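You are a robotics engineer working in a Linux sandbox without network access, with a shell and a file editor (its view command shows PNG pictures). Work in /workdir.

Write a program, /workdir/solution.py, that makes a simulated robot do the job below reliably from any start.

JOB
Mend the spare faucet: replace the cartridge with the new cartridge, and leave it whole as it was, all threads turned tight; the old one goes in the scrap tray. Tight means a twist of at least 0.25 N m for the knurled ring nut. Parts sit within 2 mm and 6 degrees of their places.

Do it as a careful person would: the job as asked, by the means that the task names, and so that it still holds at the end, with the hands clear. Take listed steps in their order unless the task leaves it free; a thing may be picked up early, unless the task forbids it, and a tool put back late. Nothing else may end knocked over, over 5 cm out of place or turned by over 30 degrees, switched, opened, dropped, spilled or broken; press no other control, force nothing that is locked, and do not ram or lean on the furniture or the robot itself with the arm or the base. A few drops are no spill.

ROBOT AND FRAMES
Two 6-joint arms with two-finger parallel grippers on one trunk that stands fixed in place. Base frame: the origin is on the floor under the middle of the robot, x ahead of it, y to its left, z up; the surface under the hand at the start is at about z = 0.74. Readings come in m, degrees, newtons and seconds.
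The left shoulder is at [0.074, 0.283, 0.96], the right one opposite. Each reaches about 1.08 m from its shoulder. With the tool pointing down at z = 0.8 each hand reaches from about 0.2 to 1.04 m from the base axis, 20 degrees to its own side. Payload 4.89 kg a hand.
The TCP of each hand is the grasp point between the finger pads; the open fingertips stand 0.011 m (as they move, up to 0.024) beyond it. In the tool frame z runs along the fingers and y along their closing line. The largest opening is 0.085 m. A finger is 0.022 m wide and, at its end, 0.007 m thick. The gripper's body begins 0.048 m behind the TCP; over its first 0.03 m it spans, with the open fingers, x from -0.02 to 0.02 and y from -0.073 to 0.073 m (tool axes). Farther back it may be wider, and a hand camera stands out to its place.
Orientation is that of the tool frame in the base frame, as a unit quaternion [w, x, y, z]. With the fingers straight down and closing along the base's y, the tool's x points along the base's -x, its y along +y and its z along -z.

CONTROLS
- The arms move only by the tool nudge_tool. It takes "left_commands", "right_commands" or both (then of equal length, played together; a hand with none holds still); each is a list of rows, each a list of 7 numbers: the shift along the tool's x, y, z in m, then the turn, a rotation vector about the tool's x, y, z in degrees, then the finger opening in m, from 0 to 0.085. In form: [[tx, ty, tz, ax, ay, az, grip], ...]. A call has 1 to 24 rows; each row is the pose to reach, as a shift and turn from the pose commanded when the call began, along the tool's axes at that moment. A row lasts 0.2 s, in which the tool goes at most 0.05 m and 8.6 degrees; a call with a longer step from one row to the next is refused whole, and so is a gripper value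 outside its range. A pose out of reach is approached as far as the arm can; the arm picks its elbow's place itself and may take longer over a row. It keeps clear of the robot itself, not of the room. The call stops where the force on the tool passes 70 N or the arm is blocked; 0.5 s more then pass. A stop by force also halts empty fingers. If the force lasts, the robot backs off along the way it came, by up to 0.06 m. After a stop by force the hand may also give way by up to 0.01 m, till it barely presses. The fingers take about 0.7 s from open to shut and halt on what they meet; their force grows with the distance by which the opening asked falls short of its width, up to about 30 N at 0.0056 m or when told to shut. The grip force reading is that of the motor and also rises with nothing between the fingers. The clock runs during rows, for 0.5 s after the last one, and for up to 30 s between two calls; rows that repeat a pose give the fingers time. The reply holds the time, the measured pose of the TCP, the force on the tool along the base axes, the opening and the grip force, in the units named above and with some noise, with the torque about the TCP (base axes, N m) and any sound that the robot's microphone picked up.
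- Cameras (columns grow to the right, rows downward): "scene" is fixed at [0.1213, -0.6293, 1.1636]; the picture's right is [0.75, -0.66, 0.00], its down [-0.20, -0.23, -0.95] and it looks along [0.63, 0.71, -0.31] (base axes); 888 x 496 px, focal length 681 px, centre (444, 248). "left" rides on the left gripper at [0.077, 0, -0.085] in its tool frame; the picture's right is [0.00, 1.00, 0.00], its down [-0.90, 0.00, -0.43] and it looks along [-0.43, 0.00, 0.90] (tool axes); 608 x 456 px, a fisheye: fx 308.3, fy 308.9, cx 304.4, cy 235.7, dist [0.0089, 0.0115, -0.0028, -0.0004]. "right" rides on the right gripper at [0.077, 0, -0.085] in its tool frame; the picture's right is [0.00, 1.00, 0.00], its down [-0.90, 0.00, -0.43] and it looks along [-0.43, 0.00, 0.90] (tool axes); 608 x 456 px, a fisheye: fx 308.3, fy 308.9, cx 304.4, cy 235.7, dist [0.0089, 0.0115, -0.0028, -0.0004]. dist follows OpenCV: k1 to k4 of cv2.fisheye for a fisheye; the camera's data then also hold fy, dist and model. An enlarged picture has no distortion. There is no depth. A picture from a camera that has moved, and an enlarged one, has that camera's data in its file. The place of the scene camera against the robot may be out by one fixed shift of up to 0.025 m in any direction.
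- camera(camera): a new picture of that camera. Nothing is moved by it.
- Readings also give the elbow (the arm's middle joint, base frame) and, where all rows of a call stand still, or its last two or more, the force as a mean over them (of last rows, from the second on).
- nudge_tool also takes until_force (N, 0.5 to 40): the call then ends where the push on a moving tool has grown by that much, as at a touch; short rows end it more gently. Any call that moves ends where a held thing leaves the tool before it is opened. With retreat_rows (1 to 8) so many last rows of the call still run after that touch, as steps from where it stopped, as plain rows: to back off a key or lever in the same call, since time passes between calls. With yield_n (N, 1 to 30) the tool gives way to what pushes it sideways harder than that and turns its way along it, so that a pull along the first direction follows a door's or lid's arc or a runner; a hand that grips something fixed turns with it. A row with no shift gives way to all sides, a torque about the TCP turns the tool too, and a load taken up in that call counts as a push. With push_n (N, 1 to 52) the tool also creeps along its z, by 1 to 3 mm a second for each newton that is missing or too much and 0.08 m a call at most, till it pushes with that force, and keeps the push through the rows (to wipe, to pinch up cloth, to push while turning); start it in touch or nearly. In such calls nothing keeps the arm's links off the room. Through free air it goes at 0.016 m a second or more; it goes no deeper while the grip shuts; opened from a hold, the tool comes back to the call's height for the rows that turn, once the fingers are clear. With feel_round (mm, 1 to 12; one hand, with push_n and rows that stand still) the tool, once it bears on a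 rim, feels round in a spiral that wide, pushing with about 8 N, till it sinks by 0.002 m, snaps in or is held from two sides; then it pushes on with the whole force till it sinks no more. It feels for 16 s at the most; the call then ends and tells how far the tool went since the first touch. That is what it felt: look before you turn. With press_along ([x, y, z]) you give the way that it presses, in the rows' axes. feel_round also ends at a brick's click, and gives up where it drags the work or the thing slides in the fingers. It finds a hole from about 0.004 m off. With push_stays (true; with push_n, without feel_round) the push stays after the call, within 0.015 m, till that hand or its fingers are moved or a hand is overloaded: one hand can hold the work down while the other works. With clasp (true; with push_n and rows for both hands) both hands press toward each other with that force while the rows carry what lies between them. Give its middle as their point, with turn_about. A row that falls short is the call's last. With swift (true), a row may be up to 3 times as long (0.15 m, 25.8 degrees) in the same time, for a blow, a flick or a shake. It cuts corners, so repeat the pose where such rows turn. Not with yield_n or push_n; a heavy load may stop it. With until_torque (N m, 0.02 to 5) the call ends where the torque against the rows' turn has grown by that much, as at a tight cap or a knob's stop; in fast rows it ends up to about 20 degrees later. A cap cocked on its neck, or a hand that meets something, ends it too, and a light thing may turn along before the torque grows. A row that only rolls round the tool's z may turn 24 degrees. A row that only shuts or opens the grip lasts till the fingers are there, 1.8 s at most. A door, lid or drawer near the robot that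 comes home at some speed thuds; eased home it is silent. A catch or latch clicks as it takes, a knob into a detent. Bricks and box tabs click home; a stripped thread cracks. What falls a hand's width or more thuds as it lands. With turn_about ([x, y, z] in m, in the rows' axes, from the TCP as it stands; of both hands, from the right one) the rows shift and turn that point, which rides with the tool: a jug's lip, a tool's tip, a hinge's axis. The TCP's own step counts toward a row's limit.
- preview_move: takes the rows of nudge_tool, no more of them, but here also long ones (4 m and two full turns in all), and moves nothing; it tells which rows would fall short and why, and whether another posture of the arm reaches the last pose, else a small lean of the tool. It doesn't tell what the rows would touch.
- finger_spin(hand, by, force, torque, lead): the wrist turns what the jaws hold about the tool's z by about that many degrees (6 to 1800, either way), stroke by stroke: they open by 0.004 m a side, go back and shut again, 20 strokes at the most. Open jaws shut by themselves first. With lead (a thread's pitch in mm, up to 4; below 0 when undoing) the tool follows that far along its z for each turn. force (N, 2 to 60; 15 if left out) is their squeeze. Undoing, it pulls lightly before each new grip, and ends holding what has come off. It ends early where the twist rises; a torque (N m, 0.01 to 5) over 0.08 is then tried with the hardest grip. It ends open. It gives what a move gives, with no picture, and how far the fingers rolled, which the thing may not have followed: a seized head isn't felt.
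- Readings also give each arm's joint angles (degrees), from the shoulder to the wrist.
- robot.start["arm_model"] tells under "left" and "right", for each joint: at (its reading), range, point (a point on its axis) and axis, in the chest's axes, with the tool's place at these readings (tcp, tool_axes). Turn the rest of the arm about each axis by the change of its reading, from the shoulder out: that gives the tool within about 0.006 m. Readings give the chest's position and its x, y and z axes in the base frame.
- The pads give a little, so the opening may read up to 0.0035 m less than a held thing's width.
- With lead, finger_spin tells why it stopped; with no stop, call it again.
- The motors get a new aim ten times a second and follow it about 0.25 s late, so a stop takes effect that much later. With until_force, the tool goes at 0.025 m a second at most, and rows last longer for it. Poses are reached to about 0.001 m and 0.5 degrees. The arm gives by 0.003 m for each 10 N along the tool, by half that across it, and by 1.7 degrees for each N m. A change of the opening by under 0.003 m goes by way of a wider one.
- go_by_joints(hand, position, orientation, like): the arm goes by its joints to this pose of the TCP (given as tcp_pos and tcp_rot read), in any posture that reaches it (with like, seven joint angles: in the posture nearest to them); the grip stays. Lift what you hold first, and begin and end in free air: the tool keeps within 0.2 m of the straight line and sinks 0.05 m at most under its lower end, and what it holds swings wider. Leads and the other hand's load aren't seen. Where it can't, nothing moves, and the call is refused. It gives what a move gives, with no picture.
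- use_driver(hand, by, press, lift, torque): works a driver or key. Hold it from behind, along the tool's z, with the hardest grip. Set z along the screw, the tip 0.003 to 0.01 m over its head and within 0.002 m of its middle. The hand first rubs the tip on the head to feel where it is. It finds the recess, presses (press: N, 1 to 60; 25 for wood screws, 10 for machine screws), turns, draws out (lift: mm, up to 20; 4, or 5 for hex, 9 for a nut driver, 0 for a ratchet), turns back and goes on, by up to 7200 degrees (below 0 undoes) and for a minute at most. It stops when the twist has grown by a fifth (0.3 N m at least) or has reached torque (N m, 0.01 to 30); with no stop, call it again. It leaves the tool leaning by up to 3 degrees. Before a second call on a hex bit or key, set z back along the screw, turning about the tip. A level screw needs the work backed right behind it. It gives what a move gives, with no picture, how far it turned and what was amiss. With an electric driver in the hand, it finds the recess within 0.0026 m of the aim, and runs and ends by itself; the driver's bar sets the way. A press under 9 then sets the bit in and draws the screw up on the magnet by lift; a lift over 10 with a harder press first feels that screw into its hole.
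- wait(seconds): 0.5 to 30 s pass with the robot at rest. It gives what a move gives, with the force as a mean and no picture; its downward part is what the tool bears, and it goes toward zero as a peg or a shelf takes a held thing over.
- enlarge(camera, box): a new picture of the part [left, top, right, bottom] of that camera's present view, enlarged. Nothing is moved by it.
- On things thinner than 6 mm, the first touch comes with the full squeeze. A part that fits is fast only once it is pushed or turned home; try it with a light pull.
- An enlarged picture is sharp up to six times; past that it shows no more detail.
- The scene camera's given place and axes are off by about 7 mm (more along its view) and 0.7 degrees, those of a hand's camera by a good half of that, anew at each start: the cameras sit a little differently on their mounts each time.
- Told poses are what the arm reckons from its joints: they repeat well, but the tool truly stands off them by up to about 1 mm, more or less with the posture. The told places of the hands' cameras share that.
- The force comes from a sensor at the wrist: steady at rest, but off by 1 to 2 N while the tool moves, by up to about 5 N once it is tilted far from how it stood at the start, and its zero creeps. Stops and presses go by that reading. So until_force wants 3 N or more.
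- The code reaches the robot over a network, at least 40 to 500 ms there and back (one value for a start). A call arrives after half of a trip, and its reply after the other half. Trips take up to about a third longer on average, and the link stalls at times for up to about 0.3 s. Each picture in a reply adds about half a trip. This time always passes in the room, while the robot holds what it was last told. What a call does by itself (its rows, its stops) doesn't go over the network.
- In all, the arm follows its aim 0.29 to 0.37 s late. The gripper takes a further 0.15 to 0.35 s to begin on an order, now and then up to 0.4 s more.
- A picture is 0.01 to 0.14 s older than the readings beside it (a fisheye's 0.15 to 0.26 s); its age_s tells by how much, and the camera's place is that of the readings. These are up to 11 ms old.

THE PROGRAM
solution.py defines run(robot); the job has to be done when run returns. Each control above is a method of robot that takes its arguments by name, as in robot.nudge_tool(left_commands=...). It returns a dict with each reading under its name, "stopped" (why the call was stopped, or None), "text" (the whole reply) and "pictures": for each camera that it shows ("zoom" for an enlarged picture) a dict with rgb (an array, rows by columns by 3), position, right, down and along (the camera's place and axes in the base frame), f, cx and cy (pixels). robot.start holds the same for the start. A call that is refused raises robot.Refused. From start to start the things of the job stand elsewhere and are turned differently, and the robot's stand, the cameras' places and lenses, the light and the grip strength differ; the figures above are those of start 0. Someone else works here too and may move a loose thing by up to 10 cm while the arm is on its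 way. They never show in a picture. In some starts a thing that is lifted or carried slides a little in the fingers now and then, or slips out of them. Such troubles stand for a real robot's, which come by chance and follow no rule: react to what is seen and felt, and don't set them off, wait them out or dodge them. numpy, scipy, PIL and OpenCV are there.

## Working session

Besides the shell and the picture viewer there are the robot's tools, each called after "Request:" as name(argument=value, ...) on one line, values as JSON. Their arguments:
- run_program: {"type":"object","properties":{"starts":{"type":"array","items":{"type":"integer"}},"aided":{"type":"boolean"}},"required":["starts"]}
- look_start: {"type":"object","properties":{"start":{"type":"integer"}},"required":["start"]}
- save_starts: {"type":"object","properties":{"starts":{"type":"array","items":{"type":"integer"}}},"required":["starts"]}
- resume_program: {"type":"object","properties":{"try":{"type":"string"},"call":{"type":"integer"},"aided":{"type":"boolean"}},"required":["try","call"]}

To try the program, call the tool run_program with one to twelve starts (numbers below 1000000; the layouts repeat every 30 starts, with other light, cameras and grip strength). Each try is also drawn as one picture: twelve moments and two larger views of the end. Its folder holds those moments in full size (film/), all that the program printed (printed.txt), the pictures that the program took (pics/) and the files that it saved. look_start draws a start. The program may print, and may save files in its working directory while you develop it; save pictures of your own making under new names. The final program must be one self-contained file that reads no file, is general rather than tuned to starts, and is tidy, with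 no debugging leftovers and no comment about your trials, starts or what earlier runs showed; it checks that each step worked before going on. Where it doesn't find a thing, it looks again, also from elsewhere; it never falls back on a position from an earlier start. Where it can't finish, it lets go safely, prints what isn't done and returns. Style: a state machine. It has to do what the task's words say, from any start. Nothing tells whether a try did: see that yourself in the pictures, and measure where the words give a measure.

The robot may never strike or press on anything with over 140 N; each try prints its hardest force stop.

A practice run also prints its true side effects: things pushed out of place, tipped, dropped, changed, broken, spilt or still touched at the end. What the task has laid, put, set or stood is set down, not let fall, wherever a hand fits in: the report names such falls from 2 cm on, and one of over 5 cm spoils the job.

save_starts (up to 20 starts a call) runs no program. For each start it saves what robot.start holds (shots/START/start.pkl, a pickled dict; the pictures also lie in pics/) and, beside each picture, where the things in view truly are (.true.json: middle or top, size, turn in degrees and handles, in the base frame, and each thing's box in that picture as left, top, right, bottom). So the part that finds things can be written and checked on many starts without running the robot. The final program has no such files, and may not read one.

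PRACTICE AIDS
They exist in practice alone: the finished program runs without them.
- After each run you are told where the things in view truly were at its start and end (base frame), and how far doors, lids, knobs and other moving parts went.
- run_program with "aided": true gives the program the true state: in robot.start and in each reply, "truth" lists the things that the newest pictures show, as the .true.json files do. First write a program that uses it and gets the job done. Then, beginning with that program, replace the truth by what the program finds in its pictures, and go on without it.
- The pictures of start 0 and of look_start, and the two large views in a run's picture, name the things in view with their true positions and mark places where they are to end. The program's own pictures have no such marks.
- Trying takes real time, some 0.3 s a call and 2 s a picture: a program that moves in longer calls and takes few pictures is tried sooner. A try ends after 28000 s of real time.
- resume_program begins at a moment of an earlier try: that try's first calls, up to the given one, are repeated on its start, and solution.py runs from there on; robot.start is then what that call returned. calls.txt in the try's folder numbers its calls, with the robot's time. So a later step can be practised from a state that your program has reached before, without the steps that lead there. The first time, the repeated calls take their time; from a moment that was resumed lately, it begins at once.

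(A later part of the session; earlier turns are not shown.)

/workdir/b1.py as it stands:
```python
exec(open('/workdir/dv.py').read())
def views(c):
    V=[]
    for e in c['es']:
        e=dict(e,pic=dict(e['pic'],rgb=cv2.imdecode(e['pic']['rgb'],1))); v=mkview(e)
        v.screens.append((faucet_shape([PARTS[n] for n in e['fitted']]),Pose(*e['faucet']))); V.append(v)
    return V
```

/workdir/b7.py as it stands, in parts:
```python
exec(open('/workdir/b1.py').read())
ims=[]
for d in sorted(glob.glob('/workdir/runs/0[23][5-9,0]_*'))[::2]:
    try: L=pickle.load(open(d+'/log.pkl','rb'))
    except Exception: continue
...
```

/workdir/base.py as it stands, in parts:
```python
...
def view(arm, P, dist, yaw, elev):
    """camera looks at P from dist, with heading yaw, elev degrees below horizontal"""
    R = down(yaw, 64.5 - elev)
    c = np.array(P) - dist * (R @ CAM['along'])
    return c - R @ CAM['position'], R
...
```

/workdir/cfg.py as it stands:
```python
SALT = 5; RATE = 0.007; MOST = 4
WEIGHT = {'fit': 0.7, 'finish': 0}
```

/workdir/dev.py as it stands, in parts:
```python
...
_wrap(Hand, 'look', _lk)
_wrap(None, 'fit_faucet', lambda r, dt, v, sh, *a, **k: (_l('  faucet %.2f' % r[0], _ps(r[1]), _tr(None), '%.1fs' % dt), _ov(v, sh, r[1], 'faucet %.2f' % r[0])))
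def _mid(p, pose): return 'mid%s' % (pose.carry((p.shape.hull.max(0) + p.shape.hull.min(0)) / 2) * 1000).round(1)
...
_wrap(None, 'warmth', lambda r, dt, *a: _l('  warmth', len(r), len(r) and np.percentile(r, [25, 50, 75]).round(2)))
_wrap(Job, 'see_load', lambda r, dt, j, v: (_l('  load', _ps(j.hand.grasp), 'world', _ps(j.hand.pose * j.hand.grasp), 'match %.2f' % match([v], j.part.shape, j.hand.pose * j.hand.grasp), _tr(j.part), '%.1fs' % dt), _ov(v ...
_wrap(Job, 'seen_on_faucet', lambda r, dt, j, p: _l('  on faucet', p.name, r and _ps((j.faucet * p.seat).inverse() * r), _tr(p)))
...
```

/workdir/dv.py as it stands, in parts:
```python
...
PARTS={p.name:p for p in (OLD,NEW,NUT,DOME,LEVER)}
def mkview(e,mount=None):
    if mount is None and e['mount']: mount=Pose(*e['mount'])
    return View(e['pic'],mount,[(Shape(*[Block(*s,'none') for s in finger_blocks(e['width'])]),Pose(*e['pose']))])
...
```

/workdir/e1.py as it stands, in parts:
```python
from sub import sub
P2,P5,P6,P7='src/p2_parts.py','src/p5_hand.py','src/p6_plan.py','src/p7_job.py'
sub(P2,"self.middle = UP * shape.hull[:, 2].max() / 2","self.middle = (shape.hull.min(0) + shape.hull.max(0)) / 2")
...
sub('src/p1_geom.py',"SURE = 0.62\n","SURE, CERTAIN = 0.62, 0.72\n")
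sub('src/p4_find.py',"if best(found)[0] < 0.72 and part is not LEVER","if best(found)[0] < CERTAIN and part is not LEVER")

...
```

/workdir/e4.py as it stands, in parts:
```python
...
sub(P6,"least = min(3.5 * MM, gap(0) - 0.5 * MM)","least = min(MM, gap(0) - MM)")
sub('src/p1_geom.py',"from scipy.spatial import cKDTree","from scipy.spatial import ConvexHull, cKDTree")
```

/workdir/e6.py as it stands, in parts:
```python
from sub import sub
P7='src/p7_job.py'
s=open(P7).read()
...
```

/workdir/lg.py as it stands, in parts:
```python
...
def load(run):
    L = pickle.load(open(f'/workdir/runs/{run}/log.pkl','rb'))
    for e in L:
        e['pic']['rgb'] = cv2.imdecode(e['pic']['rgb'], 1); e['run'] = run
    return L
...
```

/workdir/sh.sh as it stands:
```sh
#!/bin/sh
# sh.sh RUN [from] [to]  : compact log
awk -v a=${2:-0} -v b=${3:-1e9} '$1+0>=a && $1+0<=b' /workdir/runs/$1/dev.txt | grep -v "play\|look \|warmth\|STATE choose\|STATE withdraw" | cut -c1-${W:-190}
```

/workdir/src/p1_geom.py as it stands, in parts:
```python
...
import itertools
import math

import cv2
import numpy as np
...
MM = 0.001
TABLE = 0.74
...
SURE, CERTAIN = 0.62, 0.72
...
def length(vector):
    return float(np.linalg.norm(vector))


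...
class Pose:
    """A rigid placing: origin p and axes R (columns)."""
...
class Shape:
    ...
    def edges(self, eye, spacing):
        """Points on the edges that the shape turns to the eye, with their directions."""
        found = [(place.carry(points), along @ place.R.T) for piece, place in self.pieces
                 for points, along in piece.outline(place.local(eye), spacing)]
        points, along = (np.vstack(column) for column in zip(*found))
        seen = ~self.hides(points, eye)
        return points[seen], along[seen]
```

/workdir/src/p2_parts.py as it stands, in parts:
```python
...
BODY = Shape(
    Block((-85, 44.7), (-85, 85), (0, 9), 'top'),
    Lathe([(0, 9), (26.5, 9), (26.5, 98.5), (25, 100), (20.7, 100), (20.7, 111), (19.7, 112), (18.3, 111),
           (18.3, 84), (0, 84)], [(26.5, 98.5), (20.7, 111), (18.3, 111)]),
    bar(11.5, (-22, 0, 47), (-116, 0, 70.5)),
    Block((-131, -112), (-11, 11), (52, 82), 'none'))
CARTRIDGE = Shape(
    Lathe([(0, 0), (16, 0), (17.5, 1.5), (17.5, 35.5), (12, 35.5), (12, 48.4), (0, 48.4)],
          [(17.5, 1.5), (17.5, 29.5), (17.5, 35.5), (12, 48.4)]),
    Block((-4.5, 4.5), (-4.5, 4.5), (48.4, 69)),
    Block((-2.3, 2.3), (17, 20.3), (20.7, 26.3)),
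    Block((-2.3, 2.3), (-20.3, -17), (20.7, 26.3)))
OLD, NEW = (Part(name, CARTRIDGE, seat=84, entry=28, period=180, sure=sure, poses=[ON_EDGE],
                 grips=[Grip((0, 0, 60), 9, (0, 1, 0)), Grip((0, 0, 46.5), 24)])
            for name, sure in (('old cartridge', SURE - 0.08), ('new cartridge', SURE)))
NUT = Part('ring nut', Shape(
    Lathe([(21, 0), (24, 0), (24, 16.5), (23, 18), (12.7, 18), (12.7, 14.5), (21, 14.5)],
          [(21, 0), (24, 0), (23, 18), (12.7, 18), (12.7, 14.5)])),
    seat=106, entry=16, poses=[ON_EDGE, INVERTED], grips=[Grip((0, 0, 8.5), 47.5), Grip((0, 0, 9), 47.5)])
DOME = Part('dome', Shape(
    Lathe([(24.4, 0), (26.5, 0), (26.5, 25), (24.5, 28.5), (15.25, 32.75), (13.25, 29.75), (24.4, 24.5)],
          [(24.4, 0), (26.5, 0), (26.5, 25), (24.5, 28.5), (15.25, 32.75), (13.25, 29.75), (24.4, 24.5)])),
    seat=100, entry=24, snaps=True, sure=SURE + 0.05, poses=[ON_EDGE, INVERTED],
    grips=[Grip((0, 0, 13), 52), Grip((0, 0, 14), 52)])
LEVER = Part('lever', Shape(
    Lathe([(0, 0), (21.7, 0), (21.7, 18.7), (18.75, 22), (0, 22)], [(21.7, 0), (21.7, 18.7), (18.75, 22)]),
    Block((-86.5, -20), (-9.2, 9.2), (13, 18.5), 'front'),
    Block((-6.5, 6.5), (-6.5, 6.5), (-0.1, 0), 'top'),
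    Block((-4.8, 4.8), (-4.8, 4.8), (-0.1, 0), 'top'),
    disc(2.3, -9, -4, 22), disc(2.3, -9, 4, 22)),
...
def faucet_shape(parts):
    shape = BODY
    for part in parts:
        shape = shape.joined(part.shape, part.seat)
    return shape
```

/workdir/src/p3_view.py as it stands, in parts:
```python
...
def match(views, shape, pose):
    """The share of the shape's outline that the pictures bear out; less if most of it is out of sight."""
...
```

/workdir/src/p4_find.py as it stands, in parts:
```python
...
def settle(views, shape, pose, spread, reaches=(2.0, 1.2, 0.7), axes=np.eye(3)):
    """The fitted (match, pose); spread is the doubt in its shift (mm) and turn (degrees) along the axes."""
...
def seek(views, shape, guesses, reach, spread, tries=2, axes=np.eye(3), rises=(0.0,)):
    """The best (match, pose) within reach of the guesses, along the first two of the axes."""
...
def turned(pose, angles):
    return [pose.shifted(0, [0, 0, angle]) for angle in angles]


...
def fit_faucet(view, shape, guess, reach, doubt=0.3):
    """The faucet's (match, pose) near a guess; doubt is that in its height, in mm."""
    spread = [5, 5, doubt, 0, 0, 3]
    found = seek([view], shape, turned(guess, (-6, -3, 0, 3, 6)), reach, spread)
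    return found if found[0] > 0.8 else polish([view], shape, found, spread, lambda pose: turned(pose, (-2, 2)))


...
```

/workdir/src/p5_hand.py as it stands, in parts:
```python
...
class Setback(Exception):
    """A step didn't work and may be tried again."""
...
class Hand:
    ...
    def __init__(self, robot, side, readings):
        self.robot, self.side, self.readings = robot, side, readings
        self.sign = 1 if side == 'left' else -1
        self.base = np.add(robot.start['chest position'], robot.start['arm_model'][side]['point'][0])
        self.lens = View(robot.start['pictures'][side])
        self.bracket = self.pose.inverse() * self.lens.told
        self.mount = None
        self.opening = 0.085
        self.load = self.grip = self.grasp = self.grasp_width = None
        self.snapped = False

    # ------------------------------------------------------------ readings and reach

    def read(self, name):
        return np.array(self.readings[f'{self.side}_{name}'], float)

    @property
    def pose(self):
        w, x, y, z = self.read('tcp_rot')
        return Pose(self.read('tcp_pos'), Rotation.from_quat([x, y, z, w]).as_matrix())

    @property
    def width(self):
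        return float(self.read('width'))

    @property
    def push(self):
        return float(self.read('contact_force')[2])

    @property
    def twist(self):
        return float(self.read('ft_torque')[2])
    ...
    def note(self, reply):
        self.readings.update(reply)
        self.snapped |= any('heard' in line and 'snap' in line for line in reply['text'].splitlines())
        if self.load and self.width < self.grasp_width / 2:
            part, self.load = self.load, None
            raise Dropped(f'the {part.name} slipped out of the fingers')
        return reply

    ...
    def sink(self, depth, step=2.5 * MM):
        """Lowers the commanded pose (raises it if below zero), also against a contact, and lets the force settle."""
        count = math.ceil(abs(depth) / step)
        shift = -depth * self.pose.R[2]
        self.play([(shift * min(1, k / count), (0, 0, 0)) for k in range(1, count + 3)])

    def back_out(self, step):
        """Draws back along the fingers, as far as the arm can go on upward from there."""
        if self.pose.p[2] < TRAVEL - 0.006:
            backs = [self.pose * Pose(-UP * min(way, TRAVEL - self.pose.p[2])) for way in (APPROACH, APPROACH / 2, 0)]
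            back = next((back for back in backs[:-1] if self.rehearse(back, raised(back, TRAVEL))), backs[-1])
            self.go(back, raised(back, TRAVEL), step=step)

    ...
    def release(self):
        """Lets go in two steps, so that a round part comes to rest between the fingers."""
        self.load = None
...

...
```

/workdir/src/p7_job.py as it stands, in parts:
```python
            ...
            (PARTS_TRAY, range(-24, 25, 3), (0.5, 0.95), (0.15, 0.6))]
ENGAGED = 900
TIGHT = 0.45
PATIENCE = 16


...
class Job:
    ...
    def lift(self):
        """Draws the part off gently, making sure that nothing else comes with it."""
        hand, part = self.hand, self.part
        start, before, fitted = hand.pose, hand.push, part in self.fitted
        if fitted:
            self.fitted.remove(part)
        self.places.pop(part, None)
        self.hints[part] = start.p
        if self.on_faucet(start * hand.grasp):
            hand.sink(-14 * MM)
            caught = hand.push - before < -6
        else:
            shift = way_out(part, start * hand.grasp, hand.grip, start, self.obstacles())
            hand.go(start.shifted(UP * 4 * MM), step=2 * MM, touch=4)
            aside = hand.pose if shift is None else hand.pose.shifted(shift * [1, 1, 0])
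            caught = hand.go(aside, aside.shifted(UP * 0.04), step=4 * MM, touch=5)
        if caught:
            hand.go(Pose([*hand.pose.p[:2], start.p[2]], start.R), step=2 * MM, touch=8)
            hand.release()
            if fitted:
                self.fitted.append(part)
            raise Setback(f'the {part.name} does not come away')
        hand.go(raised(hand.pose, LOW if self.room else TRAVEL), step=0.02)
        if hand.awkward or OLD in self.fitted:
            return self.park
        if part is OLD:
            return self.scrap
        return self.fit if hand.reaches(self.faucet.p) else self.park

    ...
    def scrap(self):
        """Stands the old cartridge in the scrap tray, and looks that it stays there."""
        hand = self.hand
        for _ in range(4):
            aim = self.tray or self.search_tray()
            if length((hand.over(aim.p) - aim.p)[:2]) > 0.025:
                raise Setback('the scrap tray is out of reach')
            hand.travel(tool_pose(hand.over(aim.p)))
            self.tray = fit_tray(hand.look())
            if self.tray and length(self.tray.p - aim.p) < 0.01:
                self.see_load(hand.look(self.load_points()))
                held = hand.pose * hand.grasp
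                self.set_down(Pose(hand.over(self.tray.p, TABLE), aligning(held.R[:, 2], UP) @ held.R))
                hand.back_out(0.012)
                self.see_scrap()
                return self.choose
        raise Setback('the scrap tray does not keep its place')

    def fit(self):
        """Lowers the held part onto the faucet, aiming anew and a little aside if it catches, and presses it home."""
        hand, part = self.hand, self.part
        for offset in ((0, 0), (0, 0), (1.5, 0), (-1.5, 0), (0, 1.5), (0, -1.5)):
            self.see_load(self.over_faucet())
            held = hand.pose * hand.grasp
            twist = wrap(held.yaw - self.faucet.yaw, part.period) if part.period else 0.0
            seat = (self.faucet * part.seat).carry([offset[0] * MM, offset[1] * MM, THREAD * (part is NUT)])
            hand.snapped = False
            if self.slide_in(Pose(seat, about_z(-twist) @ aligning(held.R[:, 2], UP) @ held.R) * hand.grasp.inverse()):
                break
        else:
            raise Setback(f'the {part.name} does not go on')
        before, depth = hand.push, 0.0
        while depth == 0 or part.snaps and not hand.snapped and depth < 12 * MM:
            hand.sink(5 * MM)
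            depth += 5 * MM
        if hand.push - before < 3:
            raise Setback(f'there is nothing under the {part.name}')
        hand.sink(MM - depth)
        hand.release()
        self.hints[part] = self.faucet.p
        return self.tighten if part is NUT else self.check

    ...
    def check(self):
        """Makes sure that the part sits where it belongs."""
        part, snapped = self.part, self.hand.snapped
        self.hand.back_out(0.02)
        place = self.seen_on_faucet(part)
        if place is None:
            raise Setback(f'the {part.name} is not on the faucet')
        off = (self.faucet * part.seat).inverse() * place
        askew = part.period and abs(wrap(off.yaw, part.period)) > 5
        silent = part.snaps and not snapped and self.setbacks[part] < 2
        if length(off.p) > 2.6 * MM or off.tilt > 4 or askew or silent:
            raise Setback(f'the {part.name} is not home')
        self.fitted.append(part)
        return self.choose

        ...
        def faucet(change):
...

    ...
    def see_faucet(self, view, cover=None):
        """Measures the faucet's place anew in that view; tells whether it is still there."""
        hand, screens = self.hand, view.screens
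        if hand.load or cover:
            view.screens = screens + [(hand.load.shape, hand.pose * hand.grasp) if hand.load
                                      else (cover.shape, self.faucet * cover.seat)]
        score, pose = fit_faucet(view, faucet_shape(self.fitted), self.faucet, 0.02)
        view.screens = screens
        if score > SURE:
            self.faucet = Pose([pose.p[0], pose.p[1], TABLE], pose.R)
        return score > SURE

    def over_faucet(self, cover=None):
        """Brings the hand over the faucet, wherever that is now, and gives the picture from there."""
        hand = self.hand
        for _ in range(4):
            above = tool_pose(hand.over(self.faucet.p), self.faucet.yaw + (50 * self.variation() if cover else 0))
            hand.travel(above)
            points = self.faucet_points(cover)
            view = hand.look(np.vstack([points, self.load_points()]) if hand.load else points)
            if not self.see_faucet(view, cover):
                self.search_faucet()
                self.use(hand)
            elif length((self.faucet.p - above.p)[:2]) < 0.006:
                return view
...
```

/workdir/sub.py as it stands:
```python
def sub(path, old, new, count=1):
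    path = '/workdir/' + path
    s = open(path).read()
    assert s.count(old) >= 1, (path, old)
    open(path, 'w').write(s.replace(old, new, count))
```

View /workdir/pics/m.png

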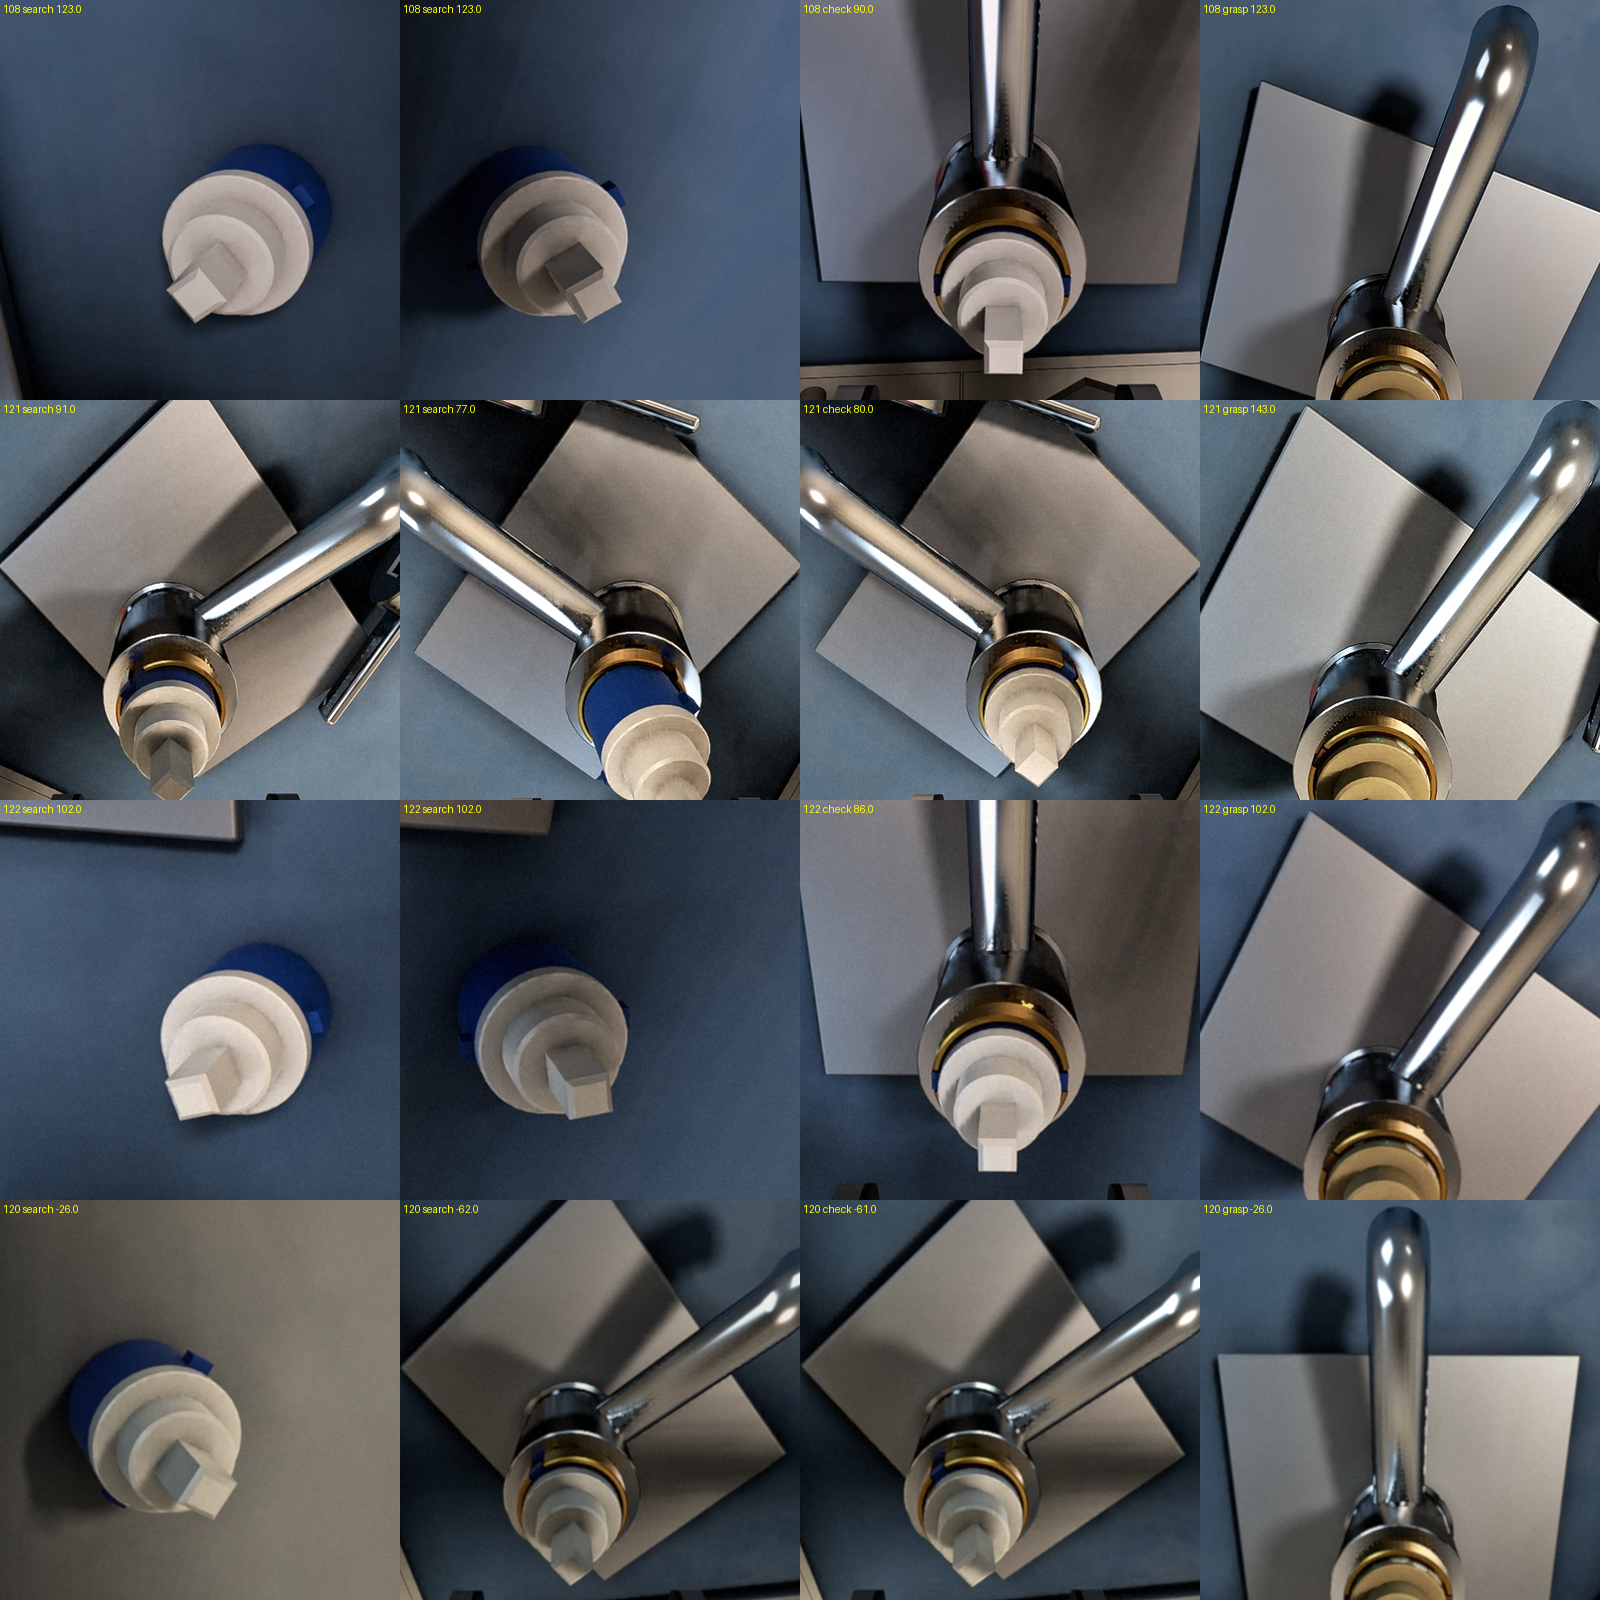

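```bash
cd /workdir && cat > b8.py <<'EOF'
exec(open('/workdir/b1.py').read())
cv2.setNumThreads(1)
D=[d for d in sorted(glob.glob('/workdir/runs/0[23][0-9]_*')) if d[14:17] in ('025','026','030','032')]
ims=[]
for d in D[int(sys.argv[1])::2]:
    try: L=pickle.load(open(d+'/log.pkl','rb'))
    except Exception: continue
    for k,e in enumerate(L):
        if e['pic'].get('model')=='fisheye' or len(e['fitted'])>1 or not e['mount']: continue
        F=Pose(*e['faucet'])
        if length((e['pose'][0]-F.p)[:2])>0.03: continue
        if not (e['tag']=='fit' and e['part']=='ring nut' or e['tag']=='grasp' and e['part']=='old cartridge' and e['fitted'] or not e['fitted'] and e['tag'] in('search','fit')): continue
        v=mkview(dict(e,pic=dict(e['pic'],rgb=cv2.imdecode(e['pic']['rgb'],1))))
        if e['held']: v.screens.append((PARTS[e['part']].shape,Pose(*e['pose'])*Pose(*e['held'])))
        s,F=fit_faucet(v,faucet_shape([PARTS[n] for n in e['fitted']]),F,0.02)
        if s<SURE: continue
        F=Pose([*F.p[:2],TABLE],F.R)
        v.screens.append((BODY,F))
        there=any(abs(e['truth'][n]['centre'][2]-0.859)<0.003 and length(np.array(e['truth'][n]['centre'][:2])-F.p[:2])<0.01 for n in ('cartridge','new cartridge') if n in e['truth'])
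        seat=F*OLD.seat
        print(there,e['tag'],e['part'].replace(' ','_'),d[14:],k,'z%.3f'%e['pose'][0][2],'faucet %.2f'%s,'match %.2f'%match([v],CARTRIDGE,seat),'settled %.2f'%settle([v],CARTRIDGE,seat,[0.5,0.5,0.5,0,0,2])[0],'share %.2f'%v.edges(CARTRIDGE,seat,1.5*MM)[2],flush=True)
EOF
export OMP_NUM_THREADS=1 OPENBLAS_NUM_THREADS=1; time (python3 b8.py 0 > o1.txt & python3 b8.py 1 > o2.txt; wait); cat o1.txt o2.txt | sort -k1,3 -k12,12n | awk '{k=$1$2$3; a[k]=a[k]" "$10"/"$12"("$14")"} END{for(k in a) print k, a[k]"\n"}'
```

```text
Falsesearchnew_cartridge  0.24/0.25(0.83) 0.37/0.37(0.84)

Truesearchnew_cartridge  0.71/0.72(0.84)

Falsefitring_nut  0.10/0.10(0.17) 0.19/0.20(0.53)

Truefitring_nut  0.64/0.63(0.58) 0.65/0.64(0.51) 0.62/0.67(0.56) 0.68/0.68(0.58) 0.67/0.69(0.54) 0.71/0.70(0.55) 0.71/0.70(0.55) 0.71/0.71(0.53) 0.73/0.72(0.54) 0.74/0.73(0.54) 0.74/0.73(0.56) 0.75/0.74(0.57) 0.75/0.75(0.59) 0.78/0.77(0.55) 0.75/0.77(0.46) 0.74/0.77(0.57) 0.75/0.77(0.54) 0.78/0.77(0.53) 0.78/0.78(0.56) 0.78/0.78(0.57) 0.81/0.80(0.52) 0.81/0.80(0.48) 0.81/0.81(0.51)

Truegraspold_cartridge  0.65/0.73(0.80) 0.61/0.73(0.78) 0.76/0.75(0.78) 0.77/0.76(0.78) 0.60/0.78(0.78) 0.78/0.78(0.78) 0.77/0.79(0.78) 0.82/0.79(0.78) 0.81/0.81(0.79) 0.64/0.81(0.79) 0.79/0.82(0.78) 0.79/0.82(0.78) 0.80/0.82(0.78) 0.82/0.83(0.80) 0.81/0.83(0.78) 0.82/0.83(0.78) 0.83/0.83(0.81) 0.66/0.83(0.80) 0.79/0.83(0.78) 0.81/0.83(0.78) 0.71/0.84(0.80) 0.77/0.84(0.80) 0.82/0.84(0.80) 0.85/0.85(0.78) 0.80/0.85(0.79) 0.82/0.85(0.78) 0.85/0.86(0.78) 0.83/0.86(0.81) 0.85/0.86(0.81) 0.87/0.86(0.80) 0.80/0.86(0.80) 0.86/0.86(0.81) 0.83/0.86(0.78) 0.87/0.87(0.78) 0.85/0.87(0.81) 0.81/0.87(0.78) 0.83/0.87(0.78) 0.87/0.87(0.80) 0.86/0.87(0.78) 0.80/0.87(0.80) 0.86/0.88(0.80) 0.89/0.88(0.80) 0.90/0.88(0.78) 0.87/0.88(0.81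) 0.89/0.89(0.80) 0.88/0.90(0.81) 0.89/0.90(0.81) 0.90/0.90(0.80)

Falsefitnew_cartridge  0.15/0.15(0.29) 0.16/0.16(0.33) 0.16/0.16(0.28) 0.16/0.16(0.32) 0.17/0.17(0.31) 0.17/0.17(0.33) 0.18/0.18(0.33) 0.18/0.18(0.32) 0.18/0.19(0.15) 0.18/0.19(0.33) 0.19/0.19(0.31) 0.20/0.20(0.34) 0.20/0.20(0.33) 0.20/0.20(0.33) 0.20/0.20(0.28) 0.19/0.20(0.33) 0.19/0.20(0.32) 0.20/0.20(0.32) 0.20/0.20(0.32) 0.21/0.21(0.34) 0.19/0.21(0.32) 0.21/0.21(0.33) 0.22/0.22(0.21) 0.24/0.23(0.33) 0.24/0.23(0.34) 0.23/0.23(0.34) 0.21/0.23(0.31) 0.28/0.27(0.24) 0.28/0.29(0.26) 0.29/0.29(0.33) 0.34/0.33(0.29)

real	0m39.787s
user	1m17.043s
sys	0m0.862s
```

```bash
cd /workdir && grep -h "heard" runs/0[23]*/dev.txt | sed 's/^ *[0-9.]* *//' | sort | uniq -c | sort -rn | head; cat > e7.py <<'EOF'
from sub import sub
sub('src/p1_geom.py', 'import math\n', 'import math\nimport re\n')
sub('src/p5_hand.py', '''        self.snapped = False
''', '''        self.clicks = []
''')
sub('src/p5_hand.py', '''        self.snapped |= any('heard' in line and 'snap' in line for line in reply['text'].splitlines())
''', '''        self.clicks += re.findall('snap|pop', ' '.join(re.findall('heard.*', reply['text'])))
''')
sub('src/p5_hand.py', '''    @property
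    def awkward(self):
''', '''    @property
    def snapped(self):
        """Whether a part was last heard to snap on rather than to pop off."""
        return self.clicks[-1:] == ['snap']

    @property
    def awkward(self):
''')
sub('src/p5_hand.py', "        count = math.ceil(abs(depth) / step)\n", "        count = max(1, math.ceil(abs(depth) / step))\n")
sub('src/p7_job.py', "            hand.snapped = False\n", "            hand.clicks = []\n")
sub('src/p7_job.py', '''        if hand.push - before < 3:
            raise Setback(f'there is nothing under the {part.name}')
        hand.sink(MM - depth)
        hand.release()
''', '''        press = hand.push - before
        if press < 3:
            raise Setback(f'there is nothing under the {part.name}')
        hand.sink(-GIVE * max(0, press - HOLD_DOWN * part.snaps))
        hand.release()
''')
sub('src/p7_job.py', '''ENGAGED = 900
TIGHT = 0.45
PATIENCE = 16
''', '''ENGAGED = 900  # degrees of thread that the nut holds by, at the least
TIGHT = 0.45  # N m
HOLD_DOWN = 10  # N left on a snapped part, so that the opening fingers cannot pull it off
GIVE = 0.38 * MM  # for each N of push
PATIENCE = 16  # setbacks for each part
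''')
sub('src/p7_job.py', '''        part, snapped = self.part, self.hand.snapped
        self.hand.back_out(0.02)
''', '''        hand, part = self.hand, self.part
        hand.back_out(0.02)
''')
sub('src/p7_job.py', '''        silent = part.snaps and not snapped and self.setbacks[part] < 2
        if length(off.p) > 2.6 * MM or off.tilt > 4 or askew or silent:
''', '''        loose = part.snaps and not hand.snapped and (hand.clicks or self.setbacks[part] < 4)
        if length(off.p) > 2.6 * MM or off.tilt > 4 or askew or loose:
''')
sub('src/p7_job.py', '''        view.screens = screens
        if score > SURE:
            self.faucet = Pose([pose.p[0], pose.p[1], TABLE], pose.R)
        return score > SURE
''', '''        if score > SURE:
            self.faucet = Pose([pose.p[0], pose.p[1], TABLE], pose.R)
            if len(self.fitted) == 1 and not cover:
                self.see_cartridge(view)
        view.screens = screens
        return score > SURE

    def see_cartridge(self, view):
        """Makes sure that a cartridge which no nut holds down has not been drawn out by mishap."""
        seat = self.faucet * NEW.seat
        view.screens = [*view.screens, (BODY, self.faucet)]
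        _, _, in_sight = view.edges(CARTRIDGE, seat, 1.5 * MM)
        if in_sight > 0.4 and settle([view], CARTRIDGE, seat, [0.5, 0.5, 0.5, 0, 0, 2])[0] < 0.48:
            self.hints[self.fitted.pop()] = self.faucet.p
            raise Setback('the cartridge is no longer in the faucet')
''')
EOF
python3 e7.py && ./build.sh dev.py x_rand.py cfg.py; for r in 105 107 108 109 120 121 122; do echo == $r; grep "TROUBLE\|INJECT" runs/032_start$r/dev.txt | cut -c1-180; done
```

```text
    141 ['heard: pop']
     66 ['heard: thud']
     60 ['heard: snap']
      7 ['heard: thud, thud']
1969 solution.py
== 105
 105.5 INJECT dome park l p[488.4  84.3 920.4] yaw -3.1 lean 0 w 52.0 F[ 0.5  0.4 -0.5] Tz 0.00
 108.9 TROUBLE Dropped('the dome slipped out of the fingers') T[[0.488, 0.084, 0.757] y-3.0 t0 z0.74]
 199.7 INJECT ring nut park l p[503.5  84.3 940.2] yaw 8.3 lean 0 w 47.5 F[ 0.4  0.3 -1. ] Tz 0.00
 202.6 TROUBLE Dropped('the ring nut slipped out of the fingers') T[[0.676, 0.047, 0.749] y199.0 t0 z0.74]
 272.6 INJECT old cartridge scrap r p[675.9 -29.8 919.2] yaw 0.0 lean 0 w 8.9 F[-0.3  0.3 -1.2] Tz 0.01
 275.6 TROUBLE Dropped('the old cartridge slipped out of the fingers') T[[0.674, -0.029, 0.779] y0.0 t0 z0.744]
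 440.4 TROUBLE Setback('the ring nut is not where it was') T[[0.676, 0.047, 0.749] y199.0 t0 z0.74]
 618.0 TROUBLE Setback('the dome is not where it was') T[[0.46, 0.085, 0.757] y-4.0 t0 z0.74]
== 107
 109.1 TROUBLE Setback('the dome did not come to stand') T[[0.44, 0.019, 0.757] y-30.0 t0 z0.74]
 222.3 INJECT ring nut park l p[500.1  90.7 865.3] yaw -18.5 lean 0 w 48.1 F[-0.5 -0.7 -0.7] Tz 0.01
 225.2 TROUBLE Dropped('the ring nut slipped out of the fingers') T[[0.5, 0.09, 0.749] y200.0 t0 z0.74]
 540.1 INJECT dome lift l p[439.9  80.9 783. ] yaw 39.7 lean 0 w 52.4 F[-0.4 -0.6 -1. ] Tz -0.03
 561.0 TROUBLE Dropped('the dome slipped out of the fingers') T[[0.626, 0.011, 0.857] y-7.0 t0 z0.84]
== 108
  35.5 TROUBLE Setback('the faucet is not where it was') T[[0.75, -0.025, 0.889] y0.0 t0 z0.878]
 410.9 INJECT ring nut fit l p[641.  -54.1 940. ] yaw 0.1 lean 0 w 47.5 F[ 0.3  0.  -0.5] Tz 0.02
 414.1 TROUBLE Dropped('the ring nut slipped out of the fingers') T[[0.651, -0.044, 0.749] y224.0 t0 z0.74]
== 109
  65.2 INJECT lever park l p[651.9   4.5 940.7] yaw -45.0 lean 0 w 43.5 F[ 0.4  0.2 -1.1] Tz 0.00
  68.7 TROUBLE Dropped('the lever slipped out of the fingers') T[[0.48, -0.145, 0.757] y2.0 t89 z0.728]
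 432.7 INJECT ring nut lift l p[479.5 100.4 766.8] yaw 0.2 lean 0 w 47.7 F[-0.5 -1.  -0.6] Tz 0.01
== 120
 338.2 INJECT new cartridge fit l p[760.2 109.1 919.6] yaw 28.5 lean 0 w 8.9 F[ 3.2 -1.4 -0.6] Tz 0.00
 341.1 TROUBLE Dropped('the new cartridge slipped out of the fingers') T[[0.761, 0.108, 0.859] y28.0 t0 z0.824]
 378.0 INJECT new cartridge fit l p[760.8 109.2 913.6] yaw 28.2 lean 0 w 9.1 F[ 0.2 -1.6  0.4] Tz 0.00
 580.5 INJECT dome fit l p[711.9  98.1 938.9] yaw 22.0 lean 0 w 53.3 F[ 0.2 -0.3 -0.5] Tz -0.01
 584.1 TROUBLE Dropped('the dome slipped out of the fingers') T[[0.403, 0.108, 0.757] y4.0 t0 z0.74]
== 121
  75.6 INJECT lever park l p[572.4  85.9 837. ] yaw 0.3 lean 0 w 43.5 F[ 0.2 -0.3 -0.5] Tz -0.01
  79.3 TROUBLE Dropped('the lever slipped out of the fingers') T[[0.679, 0.089, 0.762] y194.0 t89 z0.74]
 409.0 INJECT new cartridge fit l p[752.5   6.6 927.6] yaw -10.4 lean 0 w 8.7 F[ 0.4 -0.1 -0.6] Tz 0.00
 412.3 TROUBLE Dropped('the new cartridge slipped out of the fingers') T[[0.754, 0.008, 0.868] y181.0 t1 z0.833]
 447.5 INJECT new cartridge fit l p[753.    7.3 929. ] yaw -10.0 lean 0 w 8.7 F[ 0.6  0.3 -0.3] Tz -0.01
 451.7 TROUBLE Dropped('the new cartridge slipped out of the fingers') T[[0.762, 0.008, 0.88] y167.0 t17 z0.84]
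== 122
 171.9 INJECT ring nut lift l p[598.2  24.3 886. ] yaw 136.9 lean 0 w 47.2 F[ 0.4 -0.5 -1.6] Tz -0.02
 195.8 INJECT ring nut park l p[439.5 120.2 782.1] yaw -30.1 lean 1 w 47.2 F[-0.1 -0.3 -0.8] Tz 0.00
 199.4 TROUBLE Dropped('the ring nut slipped out of the fingers') T[[0.45, 0.131, 0.749] y218.0 t0 z0.74]
 266.7 INJECT old cartridge scrap r p[ 655.  -282.5  841.1] yaw 0.0 lean 0 w 9.4 F[ 0.2 -0.4 -0.5] Tz 0.02
 269.3 TROUBLE Dropped('the old cartridge slipped out of the fingers') T[[0.652, -0.282, 0.779] y0.0 t0 z0.744]
 396.2 INJECT new cartridge fit l p[598.2  25.1 899.4] yaw -4.2 lean 0 w 8.6 F[-1.   0.2  3. ] Tz 0.00
```

```bash
cd /workdir && awk '$1+0>=0 && $1+0<=60' runs/032_start108/dev.txt | grep -v play | cut -c1-170; echo; awk '$1+0>=85 && $1+0<=130' runs/032_start107/dev.txt | cut -c1-170; echo;  W=180 ./sh.sh 032_start105 108 640 | grep "nut\|dome" | grep -v "STATE\|glance"
```

```text
   0.0 STATE choose None
   0.0 STATE look_round None
   5.0   look 0 left wide
   5.0   tray (748.5 -353.5 740.0 y90.0 t0.0) [0.751, -0.346, 0.75]
   5.0   fixture (874.7 11.6 740.1 y2.9 t0.0) 0.4s
   5.0   fixture (785.4 404.3 740.0 y9.6 t0.0) 0.8s
   8.7   look 1 left wide
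   8.7   tray (748.5 -353.5 740.0 y90.0 t0.0) [0.751, -0.346, 0.75]
  13.6   look 2 left zoom
  13.6   faucet 0.88 (779.4 -27.3 748.7 y-0.2 t0.0) T[[0.74, -0.025, 0.796] y0.0 t0 z0.74] 1.6s
  13.6 STATE choose None
  13.6 STATE grasp lever
  19.6   look 3 left zoom
  19.6   faucet 0.46 (782.5 -25.3 745.3 y-0.0 t0.0) T[[0.74, -0.025, 0.796] y0.0 t0 z0.74] 2.3s
  31.1   look 4 right wide
  31.1   tray (751.5 -347.5 740.0 y90.0 t0.0) [0.751, -0.346, 0.75]
  35.5   look 5 right zoom
  35.5   faucet 0.87 (780.8 -23.1 746.0 y-0.1 t0.0) T[[0.74, -0.025, 0.796] y0.0 t0 z0.74] 1.6s
  35.5 TROUBLE Setback('the faucet is not where it was') T[[0.75, -0.025, 0.889] y0.0 t0 z0.878]
  35.5 STATE withdraw lever
  35.5 STATE choose lever
  35.5 STATE grasp lever
  47.4   look 6 left zoom
  47.4   faucet 0.83 (778.9 -25.7 748.7 y0.5 t0.0) T[[0.74, -0.025, 0.796] y0.0 t0 z0.74] 1.7s
  52.4   look 7 left zoom
  52.4   faucet 0.83 (782.8 -24.4 748.2 y-0.4 t0.0) T[[0.74, -0.025, 0.796] y0.0 t0 z0.74] 1.7s
  58.2   look 8 left zoom
  58.2   faucet 0.89 (779.3 -30.1 750.2 y-0.2 t0.0) T[[0.74, -0.025, 0.796] y0.0 t0 z0.74] 1.8s

  86.5     play 1 {'until_force': 6}  l p[626.2  10.5 921.7] yaw 59.3 lean 0 w 69.9 F[0.  0.  0.3] Tz 0.00
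  91.0     play 19 {'until_force': 5}  l p[625.8  11.  868.2] yaw 59.7 lean 0 w 69.9 F[0.2 0.2 0.6] Tz 0.02
  92.2   look 11 left zoom
  92.2   faucet 0.92 (626.1 11.1 740.1 y59.4 t0.0) T[[0.603, -0.025, 0.796] y59.0 t0 z0.74] 0.9s
  95.3     play 1   l p[625.3  11.4 868.4] yaw 59.8 lean 1 w 52.4 F[-2.3  2.   0.8] Tz 0.02
  95.3 STATE lift dome
  95.3     ['heard: pop']
  97.6     play 8   l p[625.9  11.1 882. ] yaw 59.8 lean 0 w 52.4 F[-0.3  0.2 -0.9] Tz -0.02
  98.9     play 3   l p[625.2  10.7 940. ] yaw 59.8 lean 0 w 52.4 F[ 0.3  0.1 -0.8] Tz -0.01
  98.9 STATE park dome
 101.2     play 8   l p[469.9   6.4 940.2] yaw 0.0 lean 1 w 52.4 F[ 0.6  0.  -0.4] Tz 0.01
 102.3   look 12 left wide
 103.6   look 13 left zoom
 103.6   load (0.0 0.0 28.4 y-180.0 t180.0) world (470.1 6.4 911.7 y-0.5 t0.3) match 0.40 T[[0.47, 0.006, 0.928] y-1.0 t1 z0.911] 0.4s
 103.6   rehearse True left [0.44 0.   0.77] [0. 0. 0.]
 103.6   rehearse True left [0.44 0.02 0.77] [0. 0. 0.]
 103.6   spot (440.0 20.0 740.0 y-30.0 t0.0) [0. 0. 0.] j7 3 0.3s
 106.9     play 6   l p[439.7  20.  808.4] yaw -29.9 lean 0 w 52.4 F[-0.3 -0.2  0. ] Tz 0.01
 106.9   carry [array([0.47, 0.01, 0.94]), array([0.44, 0.02, 0.82]), array([0.44, 0.02, 0.81])] 0.1s
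 109.1     play 6 {'until_force': 5} STOP l p[439.3  20.  781.4] yaw -29.8 lean 0 w 52.1 F[ 0.1 -0.1  0.9] Tz 0.01
 109.1 TROUBLE Setback('the dome did not come to stand') T[[0.44, 0.019, 0.757] y-30.0 t0 z0.74]
 109.1 STATE park dome
 112.0     play 11   l p[470.8  75.6 939.8] yaw 0.0 lean 0 w 52.1 F[-0.3 -0.8 -0.6] Tz 0.00
 113.1   look 14 left wide
 114.4   look 15 left zoom
 114.4   load (-2.0 -0.5 41.6 y180.0 t179.7) world (472.7 75.0 898.2 y-0.1 t0.4) match 0.90 T[[0.472, 0.075, 0.915] y0.0 t0 z0.898] 0.5s
 114.4   rehearse True left [0.44 0.08 0.78] [0. 0. 0.]
 114.4   spot (440.0 80.0 740.0 y-30.0 t0.0) [0. 0. 0.] j7 -3 0.3s
 117.3     play 5   l p[438.9  80.7 822.1] yaw -30.0 lean 0 w 52.1 F[-0.3  0.1 -0.3] Tz 0.01
 117.3   carry [array([0.47, 0.08, 0.94]), array([0.44, 0.08, 0.82])] 0.1s
 119.2     play 6 {'until_force': 5}  l p[438.2  81.3 793.2] yaw -29.9 lean 0 w 52.1 F[ 0.1 -0.3 -0.1] Tz 0.00
 121.9     play 16 {'until_force': 4} STOP l p[438.7  81.7 781.4] yaw -29.9 lean 0 w 52.1 F[ 0.4 -0.3  0.9] Tz 0.01
 123.2     play 1   l p[438.7  81.7 781.4] yaw -29.9 lean 1 w 58.3 F[ 0.   0.  -0.1] Tz 0.01
 124.5     play 1   l p[438.7  81.6 781.4] yaw -29.9 lean 1 w 70.5 F[ 0.  -0.3 -0.2] Tz 0.01
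 124.5 STATE withdraw dome
 124.5   rehearse True left [0.44 0.08 0.83] [0. 1. 0.]
 128.4     play 15   l p[438.6  81.7 939.4] yaw -29.9 lean 1 w 70.5 F[ 0.4 -0.3 -0.6] Tz -0.01
 128.4 STATE choose dome
 128.4 STATE grasp ring nut

 108.9 TROUBLE Dropped('the dome slipped out of the fingers') T[[0.488, 0.084, 0.757] y-3.0 t0 z0.74]
 124.9   part dome 0.85 (488.6 83.3 738.7 y-0.1 t0.8) mid[488.4  83.4 755. ] T[[0.488, 0.084, 0.757] y-3.0 t0 z0.74] 0.5s
 124.9   IDENT dome 0.85 (488.4 83.4 740.0 y-0.1 t0.0) mid[488.4  83.4 756.4] T[[0.488, 0.084, 0.757] y-3.0 t0 z0.74] 9.3s
 199.7 INJECT ring nut park l p[503.5  84.3 940.2] yaw 8.3 lean 0 w 47.5 F[ 0.4  0.3 -1. ] Tz 0.00
 202.6 TROUBLE Dropped('the ring nut slipped out of the fingers') T[[0.676, 0.047, 0.749] y199.0 t0 z0.74]
 217.2   part ring nut 0.71 (676.7 48.5 739.8 y-0.2 t7.0) mid[676.2  47.5 748.7] T[[0.676, 0.047, 0.749] y199.0 t0 z0.74] 0.3s
 217.2   part ring nut 0.53 (679.3 45.9 744.7 y-164.3 t19.6) mid[676.3  46.3 753.2] T[[0.676, 0.047, 0.749] y199.0 t0 z0.74] 0.3s
 217.2   part ring nut 0.50 (670.8 45.7 762.1 y-138.3 t147.5) mid[675.5  46.7 754.5] T[[0.676, 0.047, 0.749] y199.0 t0 z0.74] 0.4s
 217.2   IDENT ring nut 0.71 (676.7 48.5 742.9 y-0.2 t7.0) mid[676.2  47.5 751.8] T[[0.676, 0.047, 0.749] y199.0 t0 z0.74] 9.4s
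 427.7   part ring nut 0.77 (676.5 49.7 738.4 y0.5 t6.9) mid[676.4  48.6 747.4] T[[0.676, 0.047, 0.749] y199.0 t0 z0.74] 0.2s
 440.4   part ring nut 0.58 (675.5 46.5 740.4 y0.7 t2.4) mid[675.6  46.2 749.4] T[[0.676, 0.047, 0.749] y199.0 t0 z0.74] 0.4s
 440.4 TROUBLE Setback('the ring nut is not where it was') T[[0.676, 0.047, 0.749] y199.0 t0 z0.74]
 459.9   part ring nut 0.78 (675.4 47.1 739.5 y-0.1 t0.7) mid[675.5  47.  748.5] T[[0.676, 0.047, 0.749] y199.0 t0 z0.74] 0.4s
 459.9   part ring nut 0.48 (698.8 11.6 780.0 y-83.7 t94.9) mid[698.   20.6 779.2] T[[0.676, 0.047, 0.749] y199.0 t0 z0.74] 0.3s
 459.9   part ring nut 0.48 (671.7 46.2 760.9 y-3.3 t151.5) mid[675.9  46.5 753. ] T[[0.676, 0.047, 0.749] y199.0 t0 z0.74] 0.4s
 459.9   IDENT ring nut 0.78 (675.5 47.0 740.0 y-0.1 t0.0) mid[675.5  47.  749. ] T[[0.676, 0.047, 0.749] y199.0 t0 z0.74] 4.8s
 471.5   part ring nut 0.79 (676.1 46.2 742.2 y-0.1 t0.0) mid[676.1  46.2 751.2] T[[0.676, 0.047, 0.749] y199.0 t0 z0.74] 0.2s
 483.7   part ring nut 0.71 (675.5 47.1 740.2 y-0.1 t0.0) mid[675.5  47.1 749.2] T[[0.676, 0.047, 0.749] y199.0 t0 z0.74] 0.2s
 612.4   on faucet ring nut (-0.1 0.1 0.4 y0.0 t0.5) T[[0.674, 0.162, 0.855] y74.0 t0 z0.846]
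 618.0   part dome 0.21 (468.0 77.8 741.3 y-0.1 t0.0) mid[468.   77.8 757.7] T[[0.46, 0.085, 0.757] y-4.0 t0 z0.74] 0.2s
 618.0 TROUBLE Setback('the dome is not where it was') T[[0.46, 0.085, 0.757] y-4.0 t0 z0.74]
 632.3   part dome 0.86 (458.6 84.8 739.1 y-0.0 t0.2) mid[458.7  84.8 755.5] T[[0.46, 0.085, 0.757] y-4.0 t0 z0.74] 0.7s
 632.3   IDENT dome 0.86 (458.7 84.8 740.0 y-0.0 t0.0) mid[458.7  84.8 756.4] T[[0.46, 0.085, 0.757] y-4.0 t0 z0.74] 4.4s
 639.5   part dome 0.85 (458.3 85.1 740.6 y-0.0 t0.0) mid[458.3  85.1 757. ] T[[0.46, 0.085, 0.757] y-4.0 t0 z0.74] 0.3s
```

```bash
cd /workdir && cat > e7.py <<'EOF'
from sub import sub
sub('src/p4_find.py', '''    spread = [5, 5, doubt, 0, 0, 3]
    found = seek([view], shape, turned(guess, (-6, -3, 0, 3, 6)), reach, spread)
''', '''    spread, rises = [5, 5, doubt, 0, 0, 3], np.unique(np.round([-doubt, 0, doubt])) * MM
    found = seek([view], shape, turned(guess, (-6, -3, 0, 3, 6)), reach, spread, rises=rises)
''')
EOF
python3 e7.py && cat > b9.py <<'EOF'
exec(open('/workdir/b1.py').read())
L=lg.load('032_start108'); e=L[3]; v=mkview(e); sh=faucet_shape([OLD,NUT,DOME,LEVER])
s,p=fit_faucet(v,sh,Pose(*e['faucet']),0.025,doubt=8); print(s,p.p,p.yaw)
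EOF
python3 b9.py; sed -i 's/SALT = 5/SALT = 6/' cfg.py; ./build.sh dev.py x_rand.py cfg.py
```

```text
0.8695303104807075 [ 0.7783 -0.0257  0.7501] -0.16041885370294215
1969 solution.py
```

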